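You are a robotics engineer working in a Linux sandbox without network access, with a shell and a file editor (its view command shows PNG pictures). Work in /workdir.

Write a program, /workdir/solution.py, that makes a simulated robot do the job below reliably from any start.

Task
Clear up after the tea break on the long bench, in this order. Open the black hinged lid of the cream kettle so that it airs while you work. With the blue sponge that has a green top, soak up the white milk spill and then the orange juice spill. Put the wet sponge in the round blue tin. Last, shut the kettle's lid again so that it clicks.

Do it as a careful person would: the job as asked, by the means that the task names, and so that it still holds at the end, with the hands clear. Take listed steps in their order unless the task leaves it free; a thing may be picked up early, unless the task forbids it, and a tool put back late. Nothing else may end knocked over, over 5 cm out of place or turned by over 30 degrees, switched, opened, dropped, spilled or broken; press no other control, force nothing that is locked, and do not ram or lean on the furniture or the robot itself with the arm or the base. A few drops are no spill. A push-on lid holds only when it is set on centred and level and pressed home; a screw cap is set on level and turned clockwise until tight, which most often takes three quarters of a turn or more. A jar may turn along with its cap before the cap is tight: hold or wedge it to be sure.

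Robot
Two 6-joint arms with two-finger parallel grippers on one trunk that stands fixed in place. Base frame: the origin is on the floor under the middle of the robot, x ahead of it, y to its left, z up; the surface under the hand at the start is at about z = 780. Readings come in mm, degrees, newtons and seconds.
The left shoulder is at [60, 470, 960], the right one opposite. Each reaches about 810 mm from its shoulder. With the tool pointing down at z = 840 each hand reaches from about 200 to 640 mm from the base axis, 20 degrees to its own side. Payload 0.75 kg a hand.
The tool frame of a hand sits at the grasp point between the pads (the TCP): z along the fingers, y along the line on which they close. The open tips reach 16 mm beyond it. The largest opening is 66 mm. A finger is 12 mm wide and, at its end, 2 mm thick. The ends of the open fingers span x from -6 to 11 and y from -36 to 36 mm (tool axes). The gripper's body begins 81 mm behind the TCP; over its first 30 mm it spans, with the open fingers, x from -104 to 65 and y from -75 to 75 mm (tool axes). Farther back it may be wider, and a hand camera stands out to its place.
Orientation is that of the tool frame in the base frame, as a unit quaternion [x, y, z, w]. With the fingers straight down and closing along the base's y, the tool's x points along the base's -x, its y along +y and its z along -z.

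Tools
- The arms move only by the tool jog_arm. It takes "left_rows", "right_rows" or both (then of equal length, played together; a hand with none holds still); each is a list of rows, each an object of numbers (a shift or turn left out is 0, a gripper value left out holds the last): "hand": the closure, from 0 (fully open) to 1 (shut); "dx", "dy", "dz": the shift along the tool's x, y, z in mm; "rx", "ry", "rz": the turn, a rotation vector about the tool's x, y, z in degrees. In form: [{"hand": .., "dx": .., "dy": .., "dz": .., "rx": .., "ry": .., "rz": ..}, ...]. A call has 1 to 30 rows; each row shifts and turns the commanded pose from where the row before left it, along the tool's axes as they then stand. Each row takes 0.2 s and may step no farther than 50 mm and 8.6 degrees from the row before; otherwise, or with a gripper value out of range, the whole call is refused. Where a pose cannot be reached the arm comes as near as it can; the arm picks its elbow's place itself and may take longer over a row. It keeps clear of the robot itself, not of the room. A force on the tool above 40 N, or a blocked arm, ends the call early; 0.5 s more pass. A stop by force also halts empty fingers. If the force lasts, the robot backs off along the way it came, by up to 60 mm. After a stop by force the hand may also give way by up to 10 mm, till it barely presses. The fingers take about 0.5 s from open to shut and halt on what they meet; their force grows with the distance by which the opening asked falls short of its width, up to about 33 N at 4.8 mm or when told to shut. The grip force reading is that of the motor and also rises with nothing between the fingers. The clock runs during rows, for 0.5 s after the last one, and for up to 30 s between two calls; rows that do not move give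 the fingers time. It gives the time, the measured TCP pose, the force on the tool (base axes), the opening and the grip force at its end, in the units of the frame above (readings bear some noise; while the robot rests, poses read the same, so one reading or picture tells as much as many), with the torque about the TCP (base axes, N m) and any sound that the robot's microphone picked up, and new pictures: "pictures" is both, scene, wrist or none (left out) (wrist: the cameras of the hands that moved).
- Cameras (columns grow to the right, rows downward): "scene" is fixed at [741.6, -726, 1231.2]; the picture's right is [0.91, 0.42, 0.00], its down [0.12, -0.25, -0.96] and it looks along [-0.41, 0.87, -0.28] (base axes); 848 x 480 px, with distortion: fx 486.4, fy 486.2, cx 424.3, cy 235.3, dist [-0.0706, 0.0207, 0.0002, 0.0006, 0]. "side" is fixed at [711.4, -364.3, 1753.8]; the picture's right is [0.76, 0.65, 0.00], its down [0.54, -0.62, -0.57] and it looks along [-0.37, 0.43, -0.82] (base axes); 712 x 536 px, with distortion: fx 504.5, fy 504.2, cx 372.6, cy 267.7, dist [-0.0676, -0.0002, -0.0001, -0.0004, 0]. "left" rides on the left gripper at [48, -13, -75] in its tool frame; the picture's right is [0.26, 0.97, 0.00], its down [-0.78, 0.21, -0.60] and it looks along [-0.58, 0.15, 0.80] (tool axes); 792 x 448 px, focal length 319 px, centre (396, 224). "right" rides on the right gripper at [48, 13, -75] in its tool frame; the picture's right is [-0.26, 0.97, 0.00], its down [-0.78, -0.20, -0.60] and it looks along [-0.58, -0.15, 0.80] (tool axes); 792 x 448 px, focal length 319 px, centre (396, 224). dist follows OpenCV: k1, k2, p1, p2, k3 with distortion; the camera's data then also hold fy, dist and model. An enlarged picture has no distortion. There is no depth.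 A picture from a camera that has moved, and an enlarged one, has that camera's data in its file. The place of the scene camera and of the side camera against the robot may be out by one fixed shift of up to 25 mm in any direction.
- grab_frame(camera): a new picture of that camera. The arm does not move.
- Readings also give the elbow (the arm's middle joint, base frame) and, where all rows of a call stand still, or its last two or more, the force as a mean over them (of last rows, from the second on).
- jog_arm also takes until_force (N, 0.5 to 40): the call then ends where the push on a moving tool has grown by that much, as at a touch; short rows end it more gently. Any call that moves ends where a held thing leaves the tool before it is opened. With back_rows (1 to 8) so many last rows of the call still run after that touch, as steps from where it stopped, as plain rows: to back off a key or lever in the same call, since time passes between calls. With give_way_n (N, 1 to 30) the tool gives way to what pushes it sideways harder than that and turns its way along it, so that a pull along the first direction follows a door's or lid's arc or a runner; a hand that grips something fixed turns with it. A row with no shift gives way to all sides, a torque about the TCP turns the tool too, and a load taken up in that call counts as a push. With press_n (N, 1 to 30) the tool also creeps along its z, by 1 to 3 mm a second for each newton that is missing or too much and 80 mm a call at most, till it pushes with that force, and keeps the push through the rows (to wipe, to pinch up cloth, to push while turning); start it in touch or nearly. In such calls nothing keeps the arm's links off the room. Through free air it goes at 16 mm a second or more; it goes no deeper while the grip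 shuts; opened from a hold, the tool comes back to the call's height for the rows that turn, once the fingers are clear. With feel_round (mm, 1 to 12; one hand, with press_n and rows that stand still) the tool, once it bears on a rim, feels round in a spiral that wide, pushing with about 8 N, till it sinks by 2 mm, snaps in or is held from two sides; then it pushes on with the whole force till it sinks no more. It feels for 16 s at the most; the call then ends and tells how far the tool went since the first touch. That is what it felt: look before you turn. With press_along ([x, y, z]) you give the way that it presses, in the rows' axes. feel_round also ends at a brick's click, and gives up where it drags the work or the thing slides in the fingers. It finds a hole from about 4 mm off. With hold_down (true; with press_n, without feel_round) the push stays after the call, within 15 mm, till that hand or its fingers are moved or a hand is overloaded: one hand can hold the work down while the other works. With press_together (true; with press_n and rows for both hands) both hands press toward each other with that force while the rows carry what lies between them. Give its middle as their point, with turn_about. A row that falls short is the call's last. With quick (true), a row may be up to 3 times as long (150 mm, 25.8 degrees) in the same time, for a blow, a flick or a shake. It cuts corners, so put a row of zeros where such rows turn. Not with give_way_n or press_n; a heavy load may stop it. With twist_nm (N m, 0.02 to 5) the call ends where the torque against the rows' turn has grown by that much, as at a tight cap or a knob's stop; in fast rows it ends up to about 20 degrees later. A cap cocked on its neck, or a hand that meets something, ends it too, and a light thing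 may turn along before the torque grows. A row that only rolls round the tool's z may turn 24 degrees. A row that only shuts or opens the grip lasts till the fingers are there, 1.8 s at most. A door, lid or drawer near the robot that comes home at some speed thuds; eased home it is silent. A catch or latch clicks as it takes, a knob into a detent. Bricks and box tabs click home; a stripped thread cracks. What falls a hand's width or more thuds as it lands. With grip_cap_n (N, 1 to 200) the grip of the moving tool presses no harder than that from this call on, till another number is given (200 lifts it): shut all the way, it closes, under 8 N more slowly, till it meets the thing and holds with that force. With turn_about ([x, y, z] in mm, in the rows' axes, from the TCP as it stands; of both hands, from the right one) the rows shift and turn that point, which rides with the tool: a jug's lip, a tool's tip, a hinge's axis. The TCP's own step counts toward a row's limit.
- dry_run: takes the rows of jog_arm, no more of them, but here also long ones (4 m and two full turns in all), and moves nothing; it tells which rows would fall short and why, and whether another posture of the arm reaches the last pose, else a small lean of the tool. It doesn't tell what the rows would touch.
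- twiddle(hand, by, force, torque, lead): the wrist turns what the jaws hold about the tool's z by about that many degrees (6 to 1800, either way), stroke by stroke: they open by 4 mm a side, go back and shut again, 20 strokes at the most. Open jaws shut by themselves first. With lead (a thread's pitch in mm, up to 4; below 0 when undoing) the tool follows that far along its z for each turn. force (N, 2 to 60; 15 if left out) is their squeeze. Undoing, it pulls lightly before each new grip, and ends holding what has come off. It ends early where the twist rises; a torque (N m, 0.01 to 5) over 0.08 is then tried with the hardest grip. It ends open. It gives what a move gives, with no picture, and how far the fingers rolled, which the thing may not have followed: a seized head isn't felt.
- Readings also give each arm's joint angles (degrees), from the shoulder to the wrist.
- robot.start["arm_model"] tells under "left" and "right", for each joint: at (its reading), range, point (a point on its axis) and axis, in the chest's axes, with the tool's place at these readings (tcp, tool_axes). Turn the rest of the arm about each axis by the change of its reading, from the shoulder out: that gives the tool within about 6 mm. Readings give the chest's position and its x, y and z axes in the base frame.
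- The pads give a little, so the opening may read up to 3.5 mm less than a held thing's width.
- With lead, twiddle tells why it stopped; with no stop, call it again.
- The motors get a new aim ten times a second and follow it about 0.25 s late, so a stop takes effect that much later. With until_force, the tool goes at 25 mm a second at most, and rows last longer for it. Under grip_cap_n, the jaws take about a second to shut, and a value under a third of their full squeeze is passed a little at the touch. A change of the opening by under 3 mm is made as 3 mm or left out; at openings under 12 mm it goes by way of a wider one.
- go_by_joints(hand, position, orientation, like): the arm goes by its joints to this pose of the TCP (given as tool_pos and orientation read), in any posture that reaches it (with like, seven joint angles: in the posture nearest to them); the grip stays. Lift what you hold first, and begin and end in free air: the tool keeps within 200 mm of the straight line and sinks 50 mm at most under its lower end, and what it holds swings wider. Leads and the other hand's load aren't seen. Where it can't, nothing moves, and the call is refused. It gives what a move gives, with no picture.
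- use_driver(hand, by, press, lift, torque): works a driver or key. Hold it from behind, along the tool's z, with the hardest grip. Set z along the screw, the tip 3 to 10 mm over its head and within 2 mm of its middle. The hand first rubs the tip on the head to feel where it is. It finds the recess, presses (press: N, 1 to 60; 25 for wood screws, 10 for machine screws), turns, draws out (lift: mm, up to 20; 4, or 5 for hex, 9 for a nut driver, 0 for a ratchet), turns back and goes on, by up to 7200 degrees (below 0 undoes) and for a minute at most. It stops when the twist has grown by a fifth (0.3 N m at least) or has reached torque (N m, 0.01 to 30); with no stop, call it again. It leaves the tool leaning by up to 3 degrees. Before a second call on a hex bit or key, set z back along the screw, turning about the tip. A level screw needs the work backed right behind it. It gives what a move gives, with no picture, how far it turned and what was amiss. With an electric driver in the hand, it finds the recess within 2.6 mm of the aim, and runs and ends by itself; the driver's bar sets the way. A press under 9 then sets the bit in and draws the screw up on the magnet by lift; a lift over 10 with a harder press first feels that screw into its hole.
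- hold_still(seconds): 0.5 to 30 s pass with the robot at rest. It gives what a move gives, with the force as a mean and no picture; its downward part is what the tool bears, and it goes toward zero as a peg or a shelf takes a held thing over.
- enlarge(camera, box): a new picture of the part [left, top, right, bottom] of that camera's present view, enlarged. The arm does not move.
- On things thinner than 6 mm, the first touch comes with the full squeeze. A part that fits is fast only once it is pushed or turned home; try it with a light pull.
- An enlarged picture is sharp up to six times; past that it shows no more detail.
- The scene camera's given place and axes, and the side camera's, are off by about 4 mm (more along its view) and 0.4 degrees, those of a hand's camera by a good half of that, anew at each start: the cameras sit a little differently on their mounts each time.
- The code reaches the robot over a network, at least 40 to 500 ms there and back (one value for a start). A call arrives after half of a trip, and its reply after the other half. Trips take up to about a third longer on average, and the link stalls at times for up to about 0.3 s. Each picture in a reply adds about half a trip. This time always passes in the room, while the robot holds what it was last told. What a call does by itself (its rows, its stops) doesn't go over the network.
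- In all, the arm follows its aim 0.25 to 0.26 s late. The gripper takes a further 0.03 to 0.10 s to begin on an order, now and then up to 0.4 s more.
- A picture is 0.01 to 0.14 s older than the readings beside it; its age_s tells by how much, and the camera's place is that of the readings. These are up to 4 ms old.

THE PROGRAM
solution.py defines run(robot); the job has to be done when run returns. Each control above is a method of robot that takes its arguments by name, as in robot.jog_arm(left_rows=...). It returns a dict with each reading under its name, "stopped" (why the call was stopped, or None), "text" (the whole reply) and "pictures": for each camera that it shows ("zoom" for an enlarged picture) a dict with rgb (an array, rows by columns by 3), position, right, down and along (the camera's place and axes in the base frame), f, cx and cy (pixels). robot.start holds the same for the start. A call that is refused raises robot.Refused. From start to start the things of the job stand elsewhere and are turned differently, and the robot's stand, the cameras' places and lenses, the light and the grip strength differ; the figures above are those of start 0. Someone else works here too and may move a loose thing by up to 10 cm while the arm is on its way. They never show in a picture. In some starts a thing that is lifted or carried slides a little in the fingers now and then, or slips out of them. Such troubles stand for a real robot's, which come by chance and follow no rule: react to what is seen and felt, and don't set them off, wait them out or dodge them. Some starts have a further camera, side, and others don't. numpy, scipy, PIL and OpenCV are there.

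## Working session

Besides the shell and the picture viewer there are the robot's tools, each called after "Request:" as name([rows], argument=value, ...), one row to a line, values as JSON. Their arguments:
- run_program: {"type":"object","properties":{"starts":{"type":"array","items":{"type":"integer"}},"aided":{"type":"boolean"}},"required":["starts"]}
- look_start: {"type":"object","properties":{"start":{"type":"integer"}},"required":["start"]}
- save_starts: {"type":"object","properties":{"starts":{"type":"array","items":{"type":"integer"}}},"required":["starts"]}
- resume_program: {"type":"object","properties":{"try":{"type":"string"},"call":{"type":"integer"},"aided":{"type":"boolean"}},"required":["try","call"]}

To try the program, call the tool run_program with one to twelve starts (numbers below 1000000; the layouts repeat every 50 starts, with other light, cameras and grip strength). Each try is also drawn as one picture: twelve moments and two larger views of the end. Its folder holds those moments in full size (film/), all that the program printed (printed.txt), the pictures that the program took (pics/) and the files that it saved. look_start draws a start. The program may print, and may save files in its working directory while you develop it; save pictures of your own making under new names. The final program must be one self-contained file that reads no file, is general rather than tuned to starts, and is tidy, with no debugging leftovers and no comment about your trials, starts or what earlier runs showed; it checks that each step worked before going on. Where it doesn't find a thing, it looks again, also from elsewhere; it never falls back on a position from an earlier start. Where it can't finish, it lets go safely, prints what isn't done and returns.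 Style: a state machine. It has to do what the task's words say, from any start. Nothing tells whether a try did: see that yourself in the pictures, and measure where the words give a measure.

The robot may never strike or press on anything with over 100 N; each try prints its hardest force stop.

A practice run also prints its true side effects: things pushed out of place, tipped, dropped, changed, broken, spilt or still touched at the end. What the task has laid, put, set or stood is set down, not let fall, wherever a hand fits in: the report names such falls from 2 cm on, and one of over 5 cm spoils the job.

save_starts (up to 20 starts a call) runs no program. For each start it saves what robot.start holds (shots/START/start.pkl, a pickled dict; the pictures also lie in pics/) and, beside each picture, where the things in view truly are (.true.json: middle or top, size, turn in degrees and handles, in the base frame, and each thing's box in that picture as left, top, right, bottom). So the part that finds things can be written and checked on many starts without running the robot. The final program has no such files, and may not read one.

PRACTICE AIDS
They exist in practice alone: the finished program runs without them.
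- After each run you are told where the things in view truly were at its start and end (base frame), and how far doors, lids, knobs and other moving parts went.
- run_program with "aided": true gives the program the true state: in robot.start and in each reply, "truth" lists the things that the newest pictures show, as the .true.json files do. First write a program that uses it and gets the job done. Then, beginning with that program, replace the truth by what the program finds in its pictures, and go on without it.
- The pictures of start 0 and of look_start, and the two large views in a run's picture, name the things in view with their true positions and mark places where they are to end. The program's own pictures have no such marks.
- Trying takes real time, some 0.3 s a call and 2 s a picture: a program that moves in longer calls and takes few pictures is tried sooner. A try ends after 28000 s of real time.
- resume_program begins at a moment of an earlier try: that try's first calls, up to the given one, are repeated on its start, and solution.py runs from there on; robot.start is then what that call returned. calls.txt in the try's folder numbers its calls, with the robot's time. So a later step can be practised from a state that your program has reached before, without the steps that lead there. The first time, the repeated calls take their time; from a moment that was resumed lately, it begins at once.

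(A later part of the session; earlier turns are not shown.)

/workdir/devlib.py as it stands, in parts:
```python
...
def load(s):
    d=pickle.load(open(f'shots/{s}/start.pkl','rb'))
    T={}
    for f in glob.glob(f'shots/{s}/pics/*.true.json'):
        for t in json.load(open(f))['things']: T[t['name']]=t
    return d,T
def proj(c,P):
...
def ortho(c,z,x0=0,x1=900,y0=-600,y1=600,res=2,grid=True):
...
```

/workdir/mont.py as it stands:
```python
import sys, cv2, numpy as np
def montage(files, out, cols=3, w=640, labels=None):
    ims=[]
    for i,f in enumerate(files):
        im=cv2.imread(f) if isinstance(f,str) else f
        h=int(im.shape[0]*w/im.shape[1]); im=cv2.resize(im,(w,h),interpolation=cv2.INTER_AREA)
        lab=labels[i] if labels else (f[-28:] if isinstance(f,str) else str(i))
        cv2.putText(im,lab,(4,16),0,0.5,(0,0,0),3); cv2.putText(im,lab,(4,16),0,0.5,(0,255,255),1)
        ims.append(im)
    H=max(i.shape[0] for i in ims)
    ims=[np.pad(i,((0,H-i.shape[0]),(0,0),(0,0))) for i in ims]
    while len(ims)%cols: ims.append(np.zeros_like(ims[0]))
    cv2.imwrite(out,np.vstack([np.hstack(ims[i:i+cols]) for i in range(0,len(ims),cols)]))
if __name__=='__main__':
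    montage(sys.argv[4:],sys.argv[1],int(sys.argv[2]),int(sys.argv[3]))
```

```bash
cd /workdir; ls runs/003_start0 runs/003_start0/pics; cut -c1-330 runs/003_start0/printed.txt | head -60; head -5 runs/003_start0/calls.txt
```

```text
runs/003_start0:
calls.txt
film
film.png
log.pkl
pics
printed.txt
solution.py

runs/003_start0/pics:
000_left.json
000_left.png
000_right.json
000_right.png
000_scene.json
000_scene.png
000_side.json
000_side.png
003_right.json
003_right.png
027_right.json
027_right.png
029_right.json
029_right.png
030_right.json
030_right.png
030_scene.json
030_scene.png
033_right.json
033_right.png
034_right.json
034_right.png
034_scene.json
034_scene.png
035_right.json
035_right.png
036_left.json
036_left.png
038_left.json
038_left.png
039_left.json
039_left.png
039_scene.json
039_scene.png
/workdir/runs/003_start0 [{'name': 'kettle lid', 'centre': [380.0, -254.0, 979.0], 'handles': [[380.0, -237.0, 1002.0]], 'moves': 'turns', 'axis': [1.0, 0.0, 0.0], 'pivot': [380.0, -312.0, 979.0], 'now': -0.0, 'shut_open': [0.0, 82.0]}, {'name': 'sponge', 'centre': [327.0, 237.0, 796.0], 'corners': [[305.0, 188.0, 783.0], [364.0
[1] zero t=1.4 p=[ 302.2 -185.5 1185.5] err=[ 0.1  0.1 -0.1] rot=[0.  0.  0.1] F=[3.1 4.2 5.8] gap=66.0 g=0.1 q=[ 49.6  10.    0.   52.1   0.  118.5  49.6] stop=None ["right joints allow a turn about the tool's z of: [120.0, -220.0]"]
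clock: 1.4
left_tool_pos: [300.5, 469.2, 1182.8]
left_orientation: [-0.001, 1.0, -0.001, -0.004]
left_force: [0.9, -1.9, 1.5]
left_mean force: [1.21, -1.37, 0.99]
left_wrist_torque: [0.09, -0.02, 0.1]
left_finger_gap: 66.0
left_gripper_force: 0.0
left_joint angles: [0.0, -17.6, 0.0, 84.3, 0.2, 113.7, 0.2]
left_elbow: [26.2, 470.1, 1264.2]
right_tool_pos: [302.2, -185.5, 1185.5]
right_orientation: [0.0, 1.0, -0.004, -0.004]
right_force: [3.1, 4.2, 5.8]
right_mean force: [2.2, 3.29, 5.1]
right_wrist_torque: [-0.24, 0.13, -0.05]
right_finger_gap: 66.0
right_gripper_force: 0.1
right_joint angles: [49.6, 10.0, 0.0, 52.1, 0.0, 118.5, 49.6]
right_elbow: [132.0, -386.1, 1245.0]
right joints allow a turn about the tool's z of: [120.0, -220.0]
chest position: [0.1, -0.1, 960.0]
chest axes: [[1.0, 0.0, 0.0], [0.0, 1.0, 0.0], [0.0, 0.0, 1.0]]
dict_keys(['stopped', 'text', 'clock', 'left_tool_pos', 'left_orientation', 'left_force', 'left_mean force', 'left_wrist_torque', 'left_finger_gap', 'left_gripper_force', 'left_joint angles', 'left_elbow', 'right_tool_pos', 'right_orientation', 'right_force', 'right_mean force', 'right_wrist_torque', 'right_finger_gap', 'right_g
[2] zero t=2.8 p=[ 302.2 -185.5 1185.4] err=[ 0.1  0.1 -0.2] rot=[0. 0. 0.] F=[1.5 2.9 5. ] gap=66.0 g=0.1 q=[ 49.6  10.    0.   52.2   0.  118.5  49.6] stop=None ["right joints allow a turn about the tool's z of: [120.0, -220.0]"]
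[3] above t=4.7 p=[ 381.1 -235.3 1099.4] err=[ 1.1  1.7 -2.6] rot=[-0.2  0.5  0.2] F=[10.7  7.6  9.2] gap=66.0 g=0.1 q=[ 36.1   8.6   0.   71.6   0.1 100.3  35.9] stop=None ["right joints allow a turn about the tool's z of: [140.0, -210.0]"]
[4] zero t=6.3 p=[ 381.5 -235.5 1098.4] err=[ 1.5  1.5 -3.6] rot=[-0.2  0.5  0.1] F=[9.6 8.  8.2] gap=66.0 g=0.0 q=[ 36.    8.6   0.   71.7   0.1 100.1  35.9] stop=None ["right joints allow a turn about the tool's z of: [140.0, -210.0]"]
[5] zero t=7.8 p=[ 381.5 -235.7 1098.3] err=[ 1.5  1.3 -3.7] rot=[-0.2  0.5  0.1] F=[7.8 7.5 6.9] gap=66.0 g=0.1 q=[ 36.    8.6   0.   71.8   0.1 100.1  35.8] stop=None ["right joints allow a turn about the tool's z of: [140.0, -210.0]"]
[6] x+2 t=8.8 p=[ 382.2 -237.  1098.1] err=[ 0.2  0.  -3.9] rot=[-0.2  0.5  0.1] F=[-2.1 -1.3 -2.9] gap=66.0 g=0.0 q=[ 35.8   8.6   0.   71.8   0.1 100.1  35.7] stop=None ["right joints allow a turn about the tool's z of: [140.0, -210.0]"]
[7] x+2 t=9.9 p=[ 383.6 -237.5 1100. ] err=[-0.4 -0.5 -2. ] rot=[-0.   0.2  0.1] F=[-12.7  -7.  -11. ] gap=66.0 g=0.1 q=[ 35.6   8.6   0.   71.5   0.1 100.1  35.5] stop=None ["right joints allow a turn about the tool's z of: [140.0, -210.0]"]
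[8] x+2 t=10.9 p=[ 384.9 -238.1 1101.3] err=[-1.1 -1.1 -0.7] rot=[0.2 0.  0.1] F=[-13.7  -9.5 -10.2] gap=66.0 g=0.2 q=[ 35.5   8.6   0.   71.2   0.1 100.2  35.4] stop=None ["right joints allow a turn about the tool's z of: [140.0, -210.0]"]
[9] x+2 t=12.0 p=[ 386.4 -238.1 1103.3] err=[-1.6 -1.1  1.3] rot=[ 0.3 -0.2  0.1] F=[-14.4  -9.7 -12.3] gap=66.0 g=0.1 q=[ 35.3   8.8   0.   70.5   0.2 100.4  35.2] stop=None ["right joints allow a turn about the tool's z of: [140.0, -210.0]"]
[10] y+2 t=13.0 p=[ 387.6 -237.2 1102.7] err=[-0.4 -2.2  0.7] rot=[ 0.3 -0.1  0.1] F=[-14.6 -10.1 -11.5] gap=66.0 g=0.1 q=[ 35.3   9.1   0.   70.2   0.2 100.5  35.2] stop=None ["right joints allow a turn about the tool's z of: [140.0, -210.0]"]
[11] y+2 t=14.0 p=[ 388.1 -235.5 1103.6] err=[ 0.1 -2.5  1.6] rot=[ 0.2 -0.1  0.1] F=[-14.  -10.2 -11.7] gap=66.0 g=0.0 q=[ 35.5   9.4   0.   69.6   0.2 100.7  35.3] stop=None ["right joints allow a turn about the tool's z of: [140.0, -210.0]"]
[12] y+2 t=15.1 p=[ 388.5 -233.6 1103.1] err=[ 0.5 -2.6  1.1] rot=[ 0.2 -0.1  0.1] F=[-14.5 -11.  -12.7] gap=66.0 g=0.1 q=[ 35.7   9.8   0.   69.3   0.2 100.8  35.5] stop=None ["right joints allow a turn about the tool's z of: [140.0, -210.0]"]
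[13] y+2 t=16.2 p=[ 388.  -231.5 1103.8] err=[ 0.  -2.5  1.8] rot=[ 0.2 -0.1  0.2] F=[-15.4 -10.6 -12.2] gap=66.0 g=0.0 q=[ 35.9   9.9   0.   68.9   0.2 101.   35.7] stop=None ["right joints allow a turn about the tool's z of: [130.0, -210.0]"]
[14] y-2 t=17.3 p=[ 388.  -231.2 1104. ] err=[ 0.  -0.2  2. ] rot=[ 0.2 -0.1  0.2] F=[-10.5  -6.3  -7.2] gap=66.0 g=0.1 q=[ 36.   10.    0.   68.8   0.2 101.1  35.8] stop=None ["right joints allow a turn about the tool's z of: [140.0, -210.0]"]
[15] y-2 t=18.3 p=[ 388.8 -232.7 1103.8] err=[0.8 0.3 1.8] rot=[ 0.2 -0.1  0.1] F=[-2.2 -0.9 -0.2] gap=66.0 g=0.0 q=[ 35.7  10.    0.   68.8   0.2 101.1  35.6] stop=None ["right joints allow a turn about the tool's z of: [140.0, -210.0]"]
[16] y-2 t=19.3 p=[ 389.2 -234.1 1102.7] err=[1.2 0.9 0.7] rot=[0.1 0.1 0.1] F=[8.8 6.  9.2] gap=66.0 g=0.1 q=[ 35.6  10.    0.   69.    0.2 101.   35.5] stop=None ["right joints allow a turn about the tool's z of: [140.0, -210.0]"]
[17] y-2 t=20.4 p=[ 390.2 -235.2 1102.6] err=[2.2 1.8 0.6] rot=[0.1 0.1 0.1] F=[6.4 5.1 6.9] gap=66.0 g=0.0 q=[ 35.3  10.    0.   69.    0.2 101.   35.2] stop=None ["right joints allow a turn about the tool's z of: [140.0, -210.0]"]
[18] z+2 t=21.4 p=[ 390.1 -235.9 1102.4] err=[ 2.1  1.1 -1.6] rot=[0.1 0.2 0.1] F=[2.9 1.5 1.2] gap=66.0 g=0.0 q=[ 35.3  10.    0.   69.1   0.2 101.1  35.2] stop=None ["right joints allow a turn about the tool's z of: [140.0, -210.0]"]
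[19] z+2 t=22.5 p=[ 389.  -236.6 1102.4] err=[ 1.   0.4 -3.6] rot=[-0.1  0.5  0.1] F=[-3.8 -2.7 -7.4] gap=66.0 g=0.0 q=[ 35.3  10.    0.   69.1   0.2 101.5  35.2] stop=None ["right joints allow a turn about the tool's z of: [140.0, -210.0]"]
[20] z+2 t=23.6 p=[ 388.4 -237.  1103.6] err=[ 0.4  0.  -4.4] rot=[-0.2  0.6  0.1] F=[ -9.5  -5.2 -11.4] gap=66.0 g=0.0 q=[ 35.3  10.    0.   68.8   0.2 101.8  35.2] stop=None ["right joints allow a turn about the tool's z of: [140.0, -210.0]"]
[21] z+2 t=24.6 p=[ 388.2 -237.  1106.4] err=[ 0.2  0.  -3.6] rot=[-0.2  0.5  0.1] F=[ -9.3  -7.1 -11.2] gap=66.0 g=0.0 q=[ 35.3  10.    0.   68.2   0.2 102.3  35.2] stop=None ["right joints allow a turn about the tool's z of: [140.0, -210.0]"]
{'stopped': None, 'text': 'right hand would fall short: row 1, 2 (row 1: joint 5 at its end (1 is at the shoulder); short by 192.0 mm and 0.0 degrees; no clear posture reaches the last pose from here)', 'right hand would fall short': 'row 1, 2 (row 1: joint 5 at its end (1 is at the shoulder); short by 192.0 mm and 0.0 degrees; 
[23] yaw90 t=28.8 p=[ 383.6 -235.8 1095.1] err=[ 3.6  1.2 -6.9] rot=[-0.5  1.1 -0.3] F=[17.1 11.6 10.4] gap=66.0 g=0.1 q=[ 35.8   9.4   0.   71.3   0.2 100.5 -54. ] stop=None ["right joints allow a turn about the tool's z of: [230.0, -120.0]"]
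[24] yaw90 p30 t=30.8 p=[ 383.5 -267.4 1057.6] err=[ 3.5 -0.4 -4.4] rot=[-0.5  0.8  0.2] F=[15.3  5.   4.4] gap=66.0 g=0.0 q=[ 17.7  -2.9   0.   98.9  29.1  76.9 -77.2] stop=None ["right joints allow a turn about the tool's z of: [250.0, -90.0]"]
[25] yaw90 p30 t=32.3 p=[ 380.1 -251.5 1037.5] err=[0.1 0.5 5.5] rot=[ 0.4 -0.5 -0.2] F=[ 2.8 -1.1  7.1] gap=66.0 g=0.1 q=[ 20.3  -3.    0.  103.1  29.9  70.5 -77.6] stop=None ["right joints allow a turn about the tool's z of: [250.0, -90.0]"]
[27] yaw-90 p-30 t=40.7 p=[ 382.1 -267.  1057.7] err=[ 2.1  0.  -4.3] rot=[-0.3  0.8  0.8] F=[14.1  4.6  5.4] gap=66.0 g=0.0 q=[ 17.7  -3.1   0.   99.1  29.3  77.1 102.2] stop=None ["right joints allow a turn about the tool's z of: [70.0, -270.0]"]
[28] yaw-90 p-30 t=42.1 p=[ 379.5 -253.2 1037.9] err=[-0.5 -1.2  5.9] rot=[ 0.4 -0.5  0.2] F=[3.3 0.2 7.2] gap=66.0 g=0.0 q=[ 20.   -3.1   0.  103.2  30.1  70.9 101.8] stop=None ["right joints allow a turn about the tool's z of: [70.0, -270.0]"]
[29] look t=45.8 p=[ 379.2 -241.9 1127.4] err=[ -0.8  -4.9 -24.6] rot=[  0.9  -0.2 -19.8] F=[-20.5  -9.3 -13.4] gap=66.0 g=0.0 q=[ 25.   21.8   0.   51.9  26.2 125.1  56.2] stop=None ['right hand out of reach, approached as far as the arm can: row 12 (row 12: joint 5 at its end (1 is at the shoulder); short by 3.0 mm and 2.0 deg
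[30] sponge look t=48.7 p=[ 297.7  241.2 1095.2] err=[ 0.7  4.2 -0.8] rot=[ 0.4 -0.4 -0.1] F=[-10.7  10.8  -9.1] gap=66.0 g=0.0 q=[ 40.2   6.8   0.   76.9   6.9 114.8  22. ] stop=None ["left joints allow a turn about the tool's z of: [190.0, -150.0]"]
[31] sponge look t=52.0 p=[327.3 237.  939.1] err=[ 0.3  0.  -6.9] rot=[1.7 0.5 0.3] F=[ 10.6 -11.1  -0.3] gap=66.0 g=0.1 q=[ 41.5   4.5   0.  108.2  -0.9  68.8 -38.9] stop=None ["left joints allow a turn about the tool's z of: [130.0, -210.0]"]
[32] sponge look t=53.8 p=[329.6 237.3 850.9] err=[2.6 0.3 4.9] rot=[ 0.3 -0.7 -0.1] F=[ 1.2 -1.8  5.8] gap=66.0 g=0.1 q=[ 41.2  12.4   0.  116.8  -0.9  50.5 -39.4] stop=None ["left joints allow a turn about the tool's z of: [130.0, -210.0]"]
1 1.4 s jog_arm
2 2.8 s jog_arm
3 4.7 s jog_arm
4 6.3 s jog_arm
5 7.8 s jog_arm
```

```bash
cd /workdir; P=runs/003_start0/pics; python3 mont.py v/a.png 3 640 $P/{003_right,027_right,029_right,030_right,030_scene,033_right,034_right,034_scene,035_right,036_left,038_left,039_left}.png; python3 - <<'E'
import cv2, numpy as np
im=cv2.imread('v/a.png'); cv2.imwrite('v/a.png',(255*(im/255)**0.7).astype(np.uint8))
E
```

```text
(no output)
```

View /workdir/v/a.png

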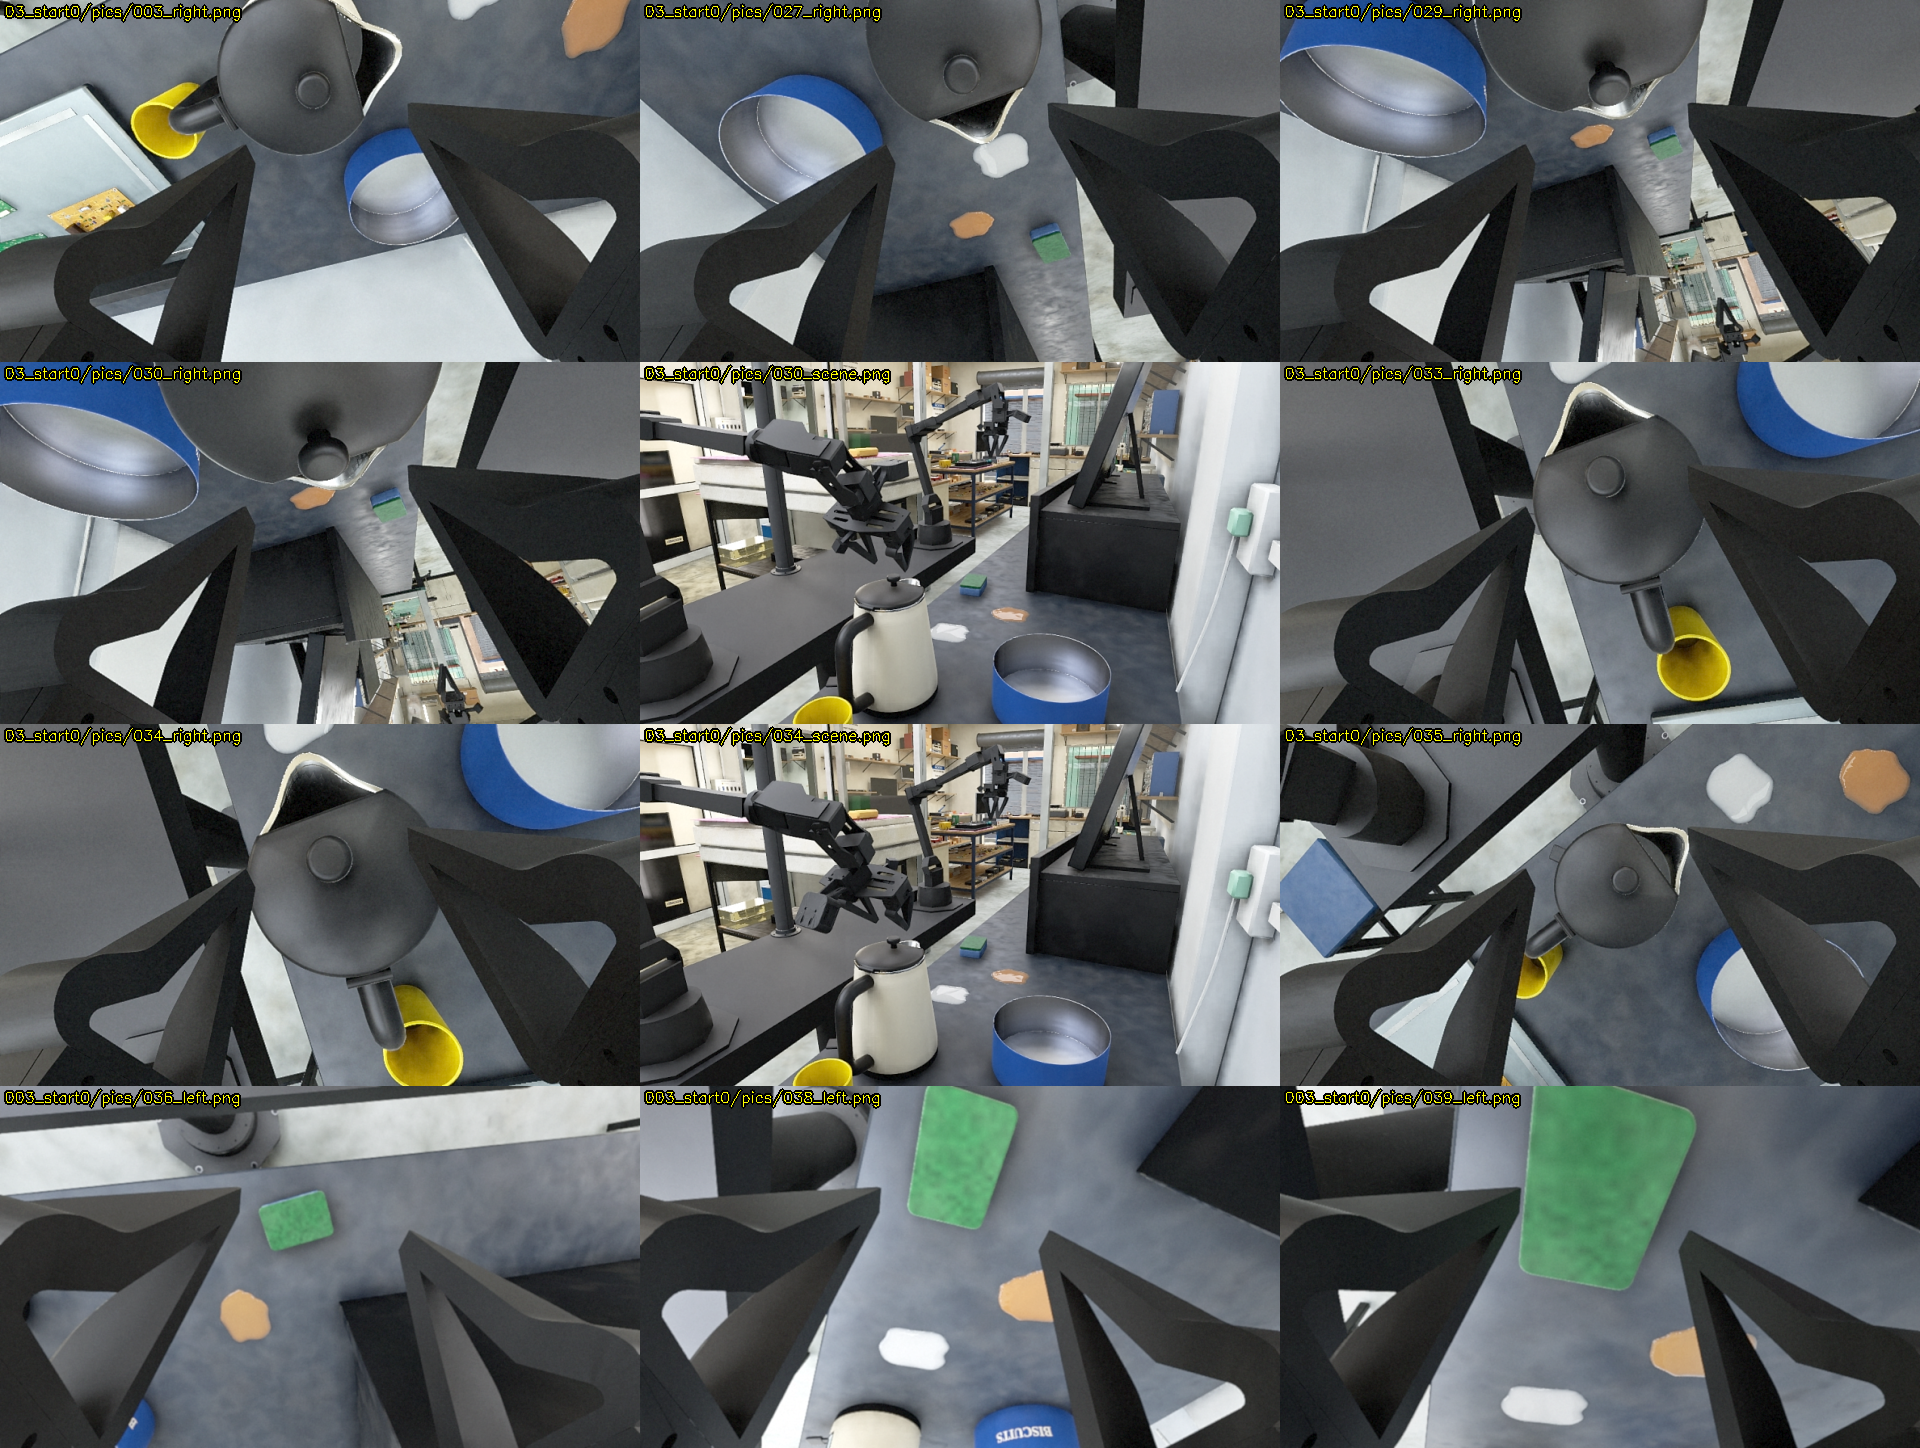

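```bash
cd /workdir; cat > an1.py <<'E'
from devlib import *
from scipy.optimize import least_squares
from scipy.spatial.transform import Rotation as Rot
np.set_printoptions(precision=1, suppress=True, linewidth=200)
log=pickle.load(open('runs/003_start0/log.pkl','rb'))
for i,(n,k,o) in enumerate(log):
    for cam,c in (o.get('pictures') or {}).items():
        if cam in('left','right'):
            print(i,cam,c['position'],[(t['name'],t.get('box')) for t in o['truth'] if 'box' in t])
from mont import montage
ims=[]
for i in (3,23,28,29,30,32):
    o=log[i][2]; cam='left' if i>=30 else 'right'; c=o['pictures'][cam]
    im=(255*(c['rgb'][...,::-1]/255)**0.7).astype(np.uint8).copy()
    a=np.linspace(0,6.3,80); circ=lambda x,y,z,r: np.stack([x+r*np.cos(a),y+r*np.sin(a),z+0*a],1)
    sp=np.array([[305,188,812],[364,197,812],[350,286,812],[291,276,812],[305,188,812]])
    for P in (circ(645,-167,865,98),circ(380,-254,976,60),circ(380,-237,1006,11),sp):
        uv=proj(c,P); uv=uv[np.isfinite(uv[:,0])]
        cv2.polylines(im,[np.int32(uv)],False,(0,0,255),1)
    ims.append(im)
montage(ims,'v/a.png',2,792)
E
python3 an1.py
```

```text
0 right [ 254.1 -172.2 1260.9] []
0 left [ 252.6  457.1 1258.7] []
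3 right [ 333.2 -222.4 1174.7] []
23 right [ 371.6 -282.7 1171. ] []
24 right [ 371.1 -345.9 1099.4] []
25 right [ 366.2 -330.4 1078. ] []
27 right [ 395.  -262.7 1146.7] []
28 right [ 390.6 -250.1 1127. ] []
29 right [ 378.9 -229.8 1216.5] []
30 left [ 274.   235.3 1182.5] []
31 left [ 307.   280.3 1016.1] []
32 left [308.  282.1 926.4] []
```

View /workdir/v/a.png

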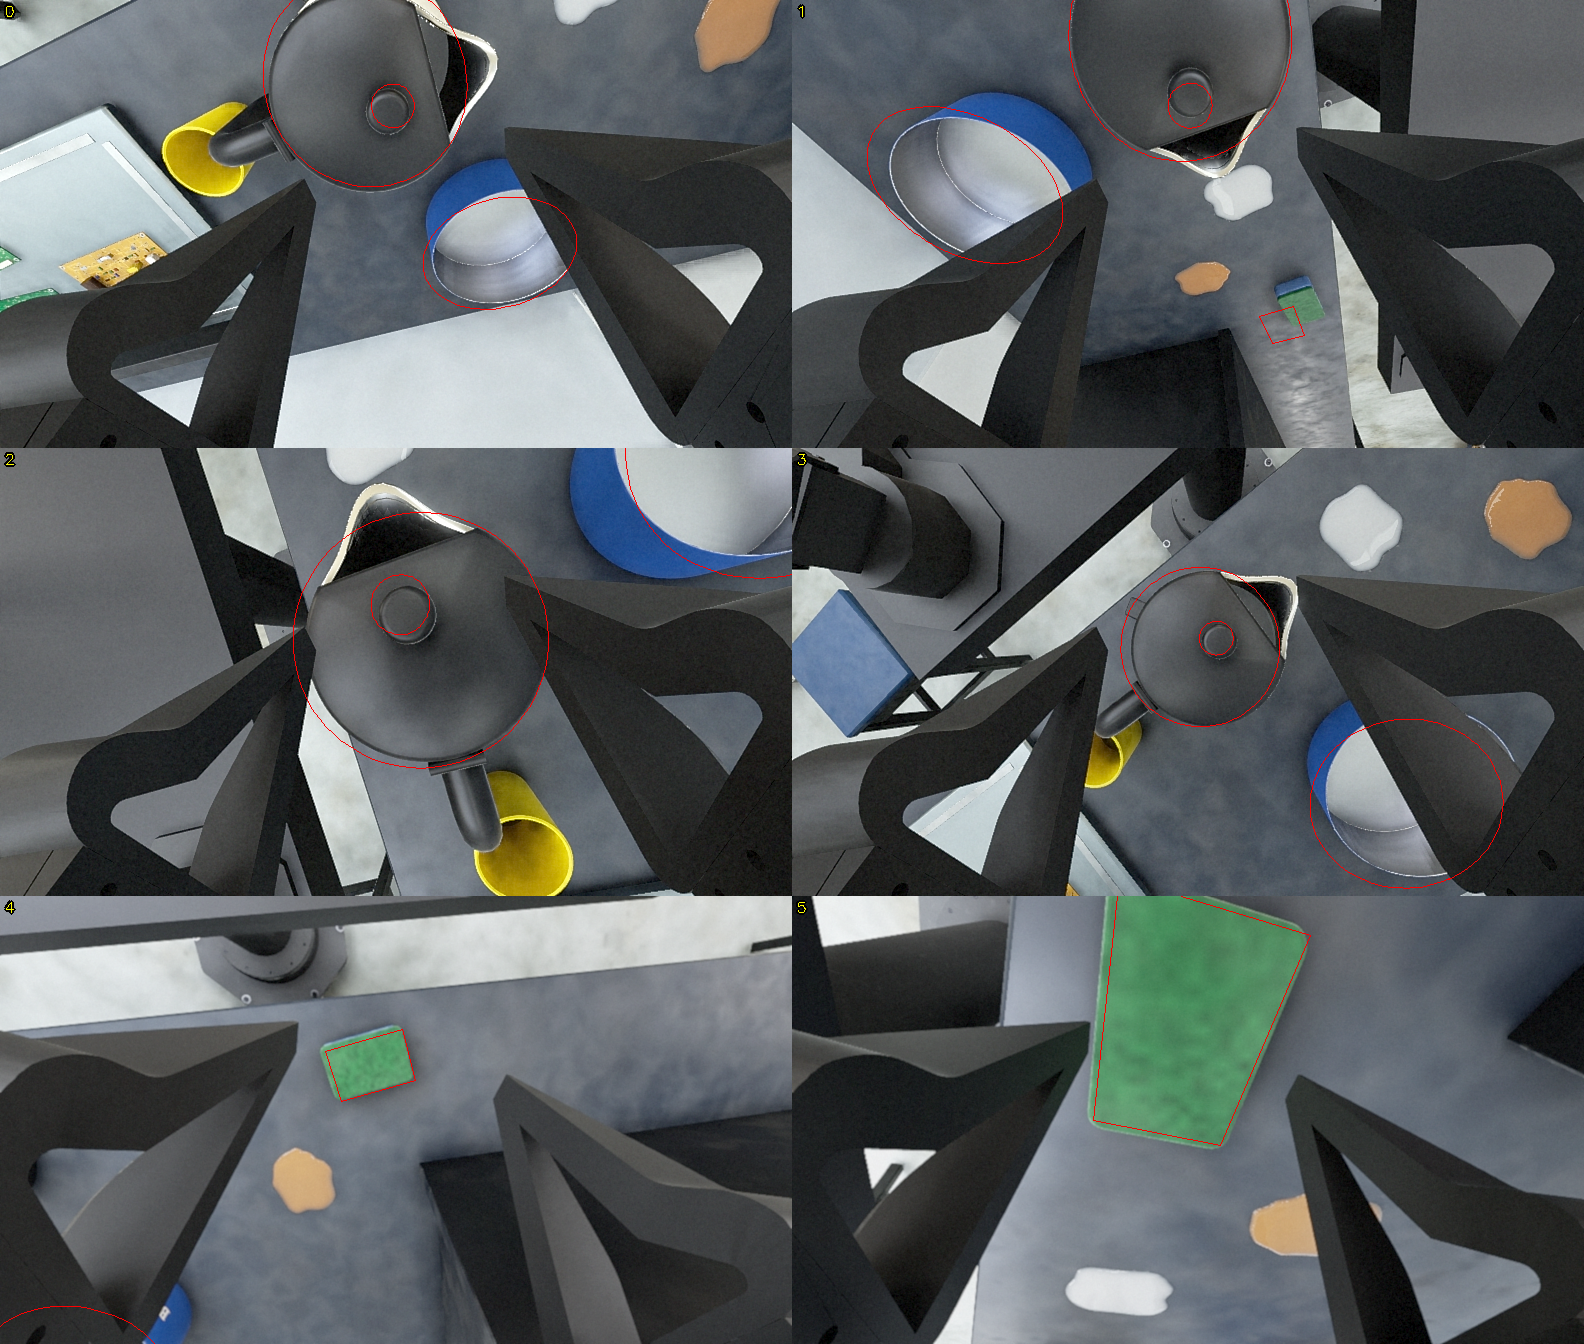

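```bash
cd /workdir; cat > an2.py <<'E'
from devlib import *
np.set_printoptions(precision=1, suppress=True, linewidth=200)
W=[]
for s in range(40):
    d,T=load(s); c0=np.array(T['sponge']['centre'])
    for cam in ('side','left'):
        c=d['pictures'][cam]
        im=ortho(c,811,c0[0]-120,c0[0]+120,c0[1]-120,c0[1]+120,0.5,False).astype(float)
        g=(im[...,1]-np.maximum(im[...,0],im[...,2]))
        g=cv2.GaussianBlur(g,(0,0),1.5)
        if g.max()<15: continue
        m=(g>0.45*np.median(g[g>0.5*g.max()])).astype(np.uint8)
        n,l,st,ce=cv2.connectedComponentsWithStats(m)
        i=1+np.argmax(st[1:,4]); ys,xs=np.nonzero(l==i)
        r=cv2.minAreaRect(np.stack([xs,ys],1).astype(np.float32))
        w=np.sort(r[1])*0.5; fill=st[i,4]*0.25/w.prod()
        if fill>0.9 and w[0]>55 and w[1]>85: W.append(w); print(s,cam,w,round(fill,2),'off',(240-np.array(r[0])[::-1])*0.5)
print(np.median(W,0))
E
python3 an2.py
```

```text
0 side [63.6 93.9] 0.97 off [  6.7 -23.3]
1 side [64.2 94. ] 0.97 off [-1.8 25.1]
2 side [66.6 94. ] 0.97 off [-9.5 -9.7]
3 side [64.7 96.8] 0.97 off [  6.  -12.5]
4 side [65.6 93.5] 0.97 off [13.  10.3]
4 left [66.9 95.4] 0.98 off [  6.9 -13.2]
5 side [63.8 94.9] 0.98 off [-5.5  5.6]
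5 left [64.8 93.8] 0.98 off [  9.3 -15.8]
6 side [63.8 94.6] 0.97 off [-16.3  -9.7]
7 side [64.1 93.4] 0.97 off [14.2 27. ]
7 left [63.5 92.4] 0.97 off [-24.6 -25.3]
8 side [63.9 93.6] 0.97 off [-3.  -5.7]
9 side [63.6 95.3] 0.97 off [-6.1  1.6]
9 left [64.3 93.2] 0.97 off [  2.1 -13.9]
10 side [64.9 93.9] 0.97 off [-3.6 11.3]
11 side [66.7 93.2] 0.96 off [ 12.8 -12.2]
13 side [67.7 94.8] 0.96 off [  5.4 -20.5]
14 side [66.8 94. ] 0.97 off [ -8.  -18.2]
15 side [65.7 93.9] 0.96 off [-9.7 -7. ]
16 side [64.1 93. ] 0.98 off [14.7  2.6]
16 left [64.5 94.9] 0.98 off [-1.1  3.1]
17 side [63.5 93.6] 0.97 off [-10.4  10. ]
18 side [64.1 93.9] 0.97 off [ -4.4 -13.1]
19 side [64.4 95.5] 0.98 off [-12.4   1.3]
20 side [64.3 92.9] 0.97 off [ -7.7 -20.6]
20 left [65.5 96.8] 0.98 off [ 6.  10.3]
21 side [66.2 92.8] 0.97 off [  1.  -32.1]
21 left [64.2 94.8] 0.97 off [ -3.4 -12. ]
22 side [64.3 95.4] 0.97 off [  2.3 -14.6]
22 left [67.  97.2] 0.98 off [ 8.3 24.2]
23 side [65.7 95.2] 0.97 off [ 10.4 -14.5]
23 left [64.4 95.6] 0.98 off [15.9 -9.2]
24 side [64.3 97.2] 0.97 off [-7.   6.6]
24 left [65.6 93.6] 0.98 off [  5.9 -28.4]
25 side [64.1 94.2] 0.97 off [  0.  -17.6]
26 side [64.3 93.3] 0.97 off [  0.2 -16.4]
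26 left [64.  94.9] 0.98 off [-8.6  2.5]
27 side [65.3 94.9] 0.98 off [-6.4  4. ]
28 side [63.9 95.6] 0.97 off [14.  15.7]
28 left [62.9 91.3] 0.98 off [-14.7 -23.3]
29 side [69.2 94. ] 0.96 off [-10.7  -8. ]
29 left [64.8 94.9] 0.95 off [9.2 4.4]
30 side [64.4 93.2] 0.96 off [-1.2 10.3]
31 side [63.1 93.8] 0.97 off [  8.5 -14.7]
32 side [67.6 95.9] 0.96 off [-4.2 11.7]
32 left [ 73.6 104. ] 0.96 off [41.5 58.6]
33 side [65.1 94.2] 0.97 off [11.6 -3.6]
34 side [64.6 94. ] 0.98 off [-10.4 -18.5]
34 left [66.7 97.6] 0.98 off [33.1 -6. ]
36 left [64.3 92.3] 0.97 off [ 7.4 16.2]
37 side [66.4 94.4] 0.97 off [  7.3 -18.1]
37 left [70.2 97.9] 0.96 off [  8.1 -28.8]
38 side [65.1 94.6] 0.97 off [ 1.2 13.8]
39 side [64.1 94.9] 0.97 off [-2.9 13.1]
[64.5 94.2]
```

```bash
cd /workdir; python3 - <<'E'
from devlib import *
from mont import montage
ims=[];L=[]
for cam,boxes in (('right',[(265,150,365,250),(470,95,570,195)]),('left',[(235,90,335,190),(460,145,560,245)])):
  for b in boxes:
    for s in (0,3,5,7,9,20,23,29):
        d,T=load(s); im=d['pictures'][cam]['rgb'][b[1]:b[3],b[0]:b[2],::-1]
        ims.append(cv2.resize((255*(im/255)**0.55).astype(np.uint8),(230,230),interpolation=cv2.INTER_CUBIC)); L.append(f'{cam}{s}')
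montage(ims,'v/a.png',8,230,L)
E
```

```text
(no output)
```

View /workdir/v/a.png

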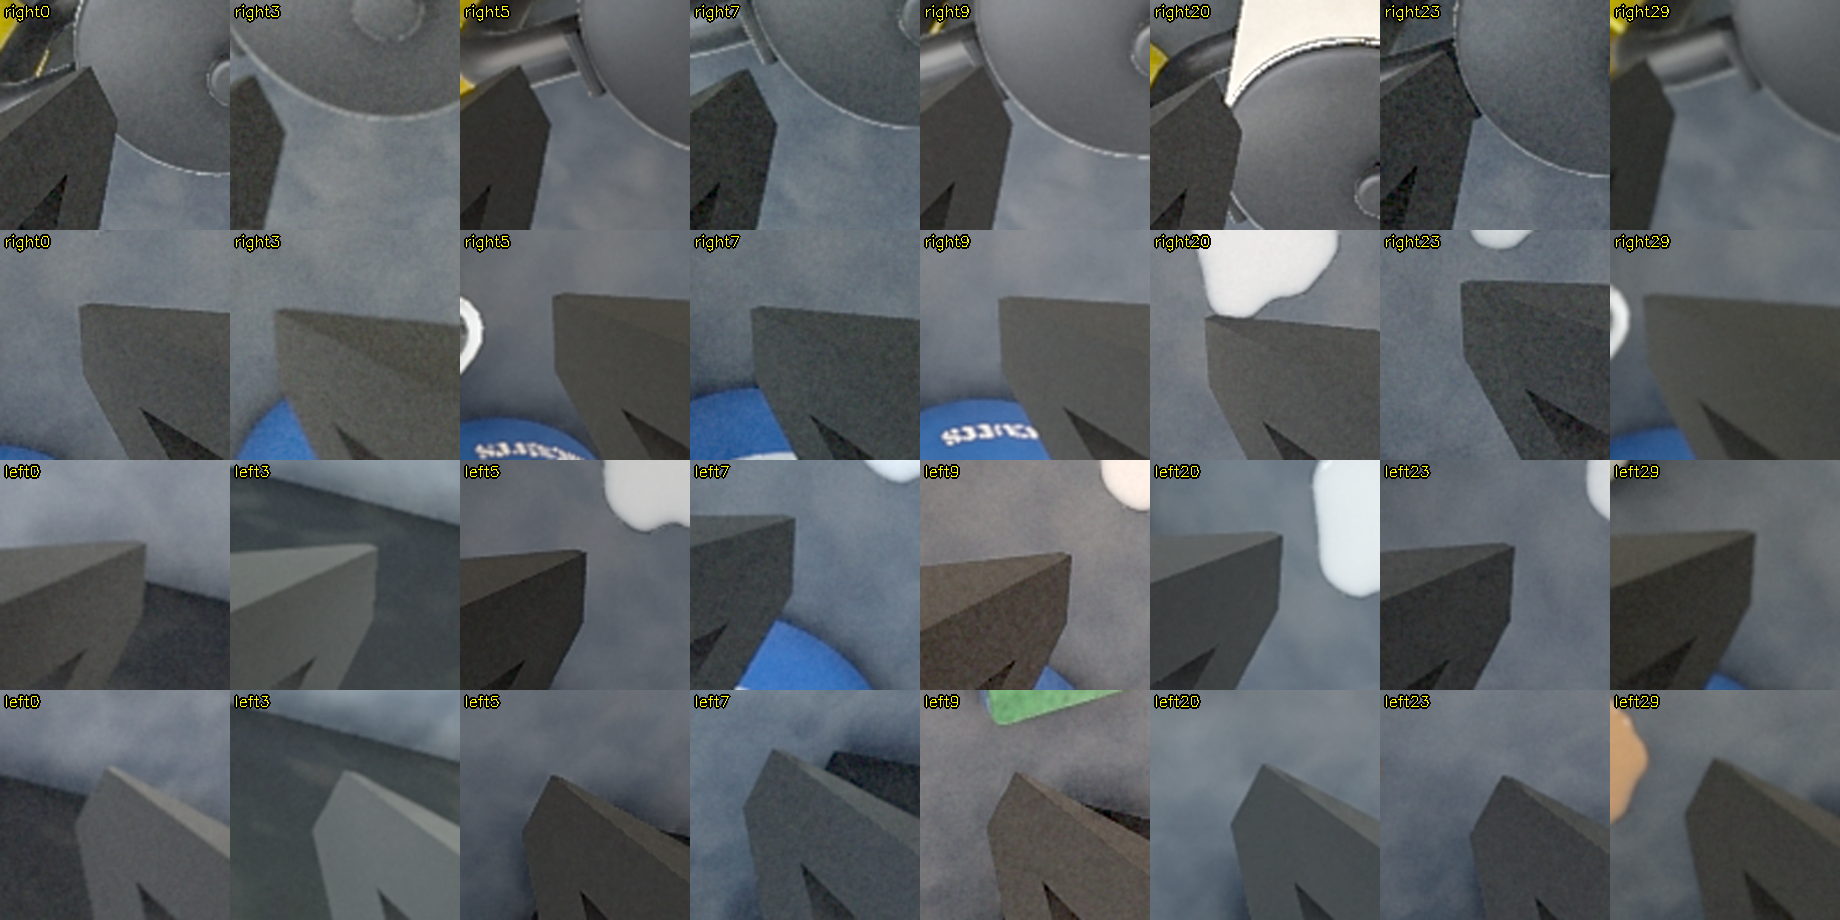

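```bash
cd /workdir; cat > an3.py <<'E'
from devlib import *
from scipy.spatial.transform import Rotation as Rot
from scipy.optimize import least_squares
from scipy.ndimage import map_coordinates, gaussian_filter
np.set_printoptions(precision=2, suppress=True, linewidth=200)
acc={'left':[], 'right':[]}
for s in range(40):
    d,T=load(s)
    for h in acc:
        c=d['pictures'][h]; R=Rot.from_quat(d[h+'_orientation']).as_matrix()
        acc[h].append(np.r_[R.T@(c['position']-d[h+'_tool_pos']),R.T@c['right'],R.T@c['down'],R.T@c['along']])
np.set_printoptions(precision=4)
for h in acc: print(h,np.mean(acc[h],0),np.std(acc[h],0))
m=np.mean(acc['right'],0); o=m[:3]; A=m[3:].reshape(3,3)
def ray(u,v): return np.array([(u-396)/319.4,(v-224)/319.4,1])@A
for (u,v),y in [((304.6,179.6),-33),((315.9,203),-33),((308.5,249),-33),((504.8,128),33),((506,156.3),33),((525.7,194),33)]:
    r=ray(u,v); print(u,v,o+r*(y-o[1])/r[1], o+r*(16-o[2])/r[2])
im=load(7)[0]['pictures']['right']['rgb'][...,::-1]
cv2.imwrite('v/a.png',cv2.resize((255*(im/255)**0.55).astype(np.uint8),None,fx=2,fy=2,interpolation=cv2.INTER_CUBIC))
E
python3 an3.py
```

```text
left [ 47.7891 -12.5183 -75.682    0.2559   0.9667   0.      -0.7755   0.2053  -0.597   -0.5771   0.1528   0.8022] [0.6941 0.6388 0.1882 0.001  0.0003 0.0012 0.0008 0.0008 0.001  0.001  0.0013 0.0007]
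right [ 47.7324  12.7404 -75.1338  -0.2561   0.9666  -0.      -0.7756  -0.2055  -0.5968  -0.5769  -0.1528   0.8024] [0.6242 0.4961 0.1536 0.001  0.0003 0.0012 0.0007 0.001  0.001  0.001  0.0012 0.0007]
304.6 179.6 [  2.579  -33.      25.8855] [  6.9976 -28.5239  16.    ]
315.9 203 [ -7.5794 -33.      25.7118] [ -2.2526 -28.595   16.    ]
308.5 249 [-12.1028 -33.       4.5588] [-20.6931 -39.5668  16.    ]
504.8 128 [11.0775 33.      8.3666] [ 7.7267 34.8521 16.    ]
506 156.3 [ 2.3744 33.      9.0205] [-1.3875 34.6803 16.    ]
525.7 194 [ 0.1695 33.     -7.9792] [-16.814   40.2342  16.    ]
```

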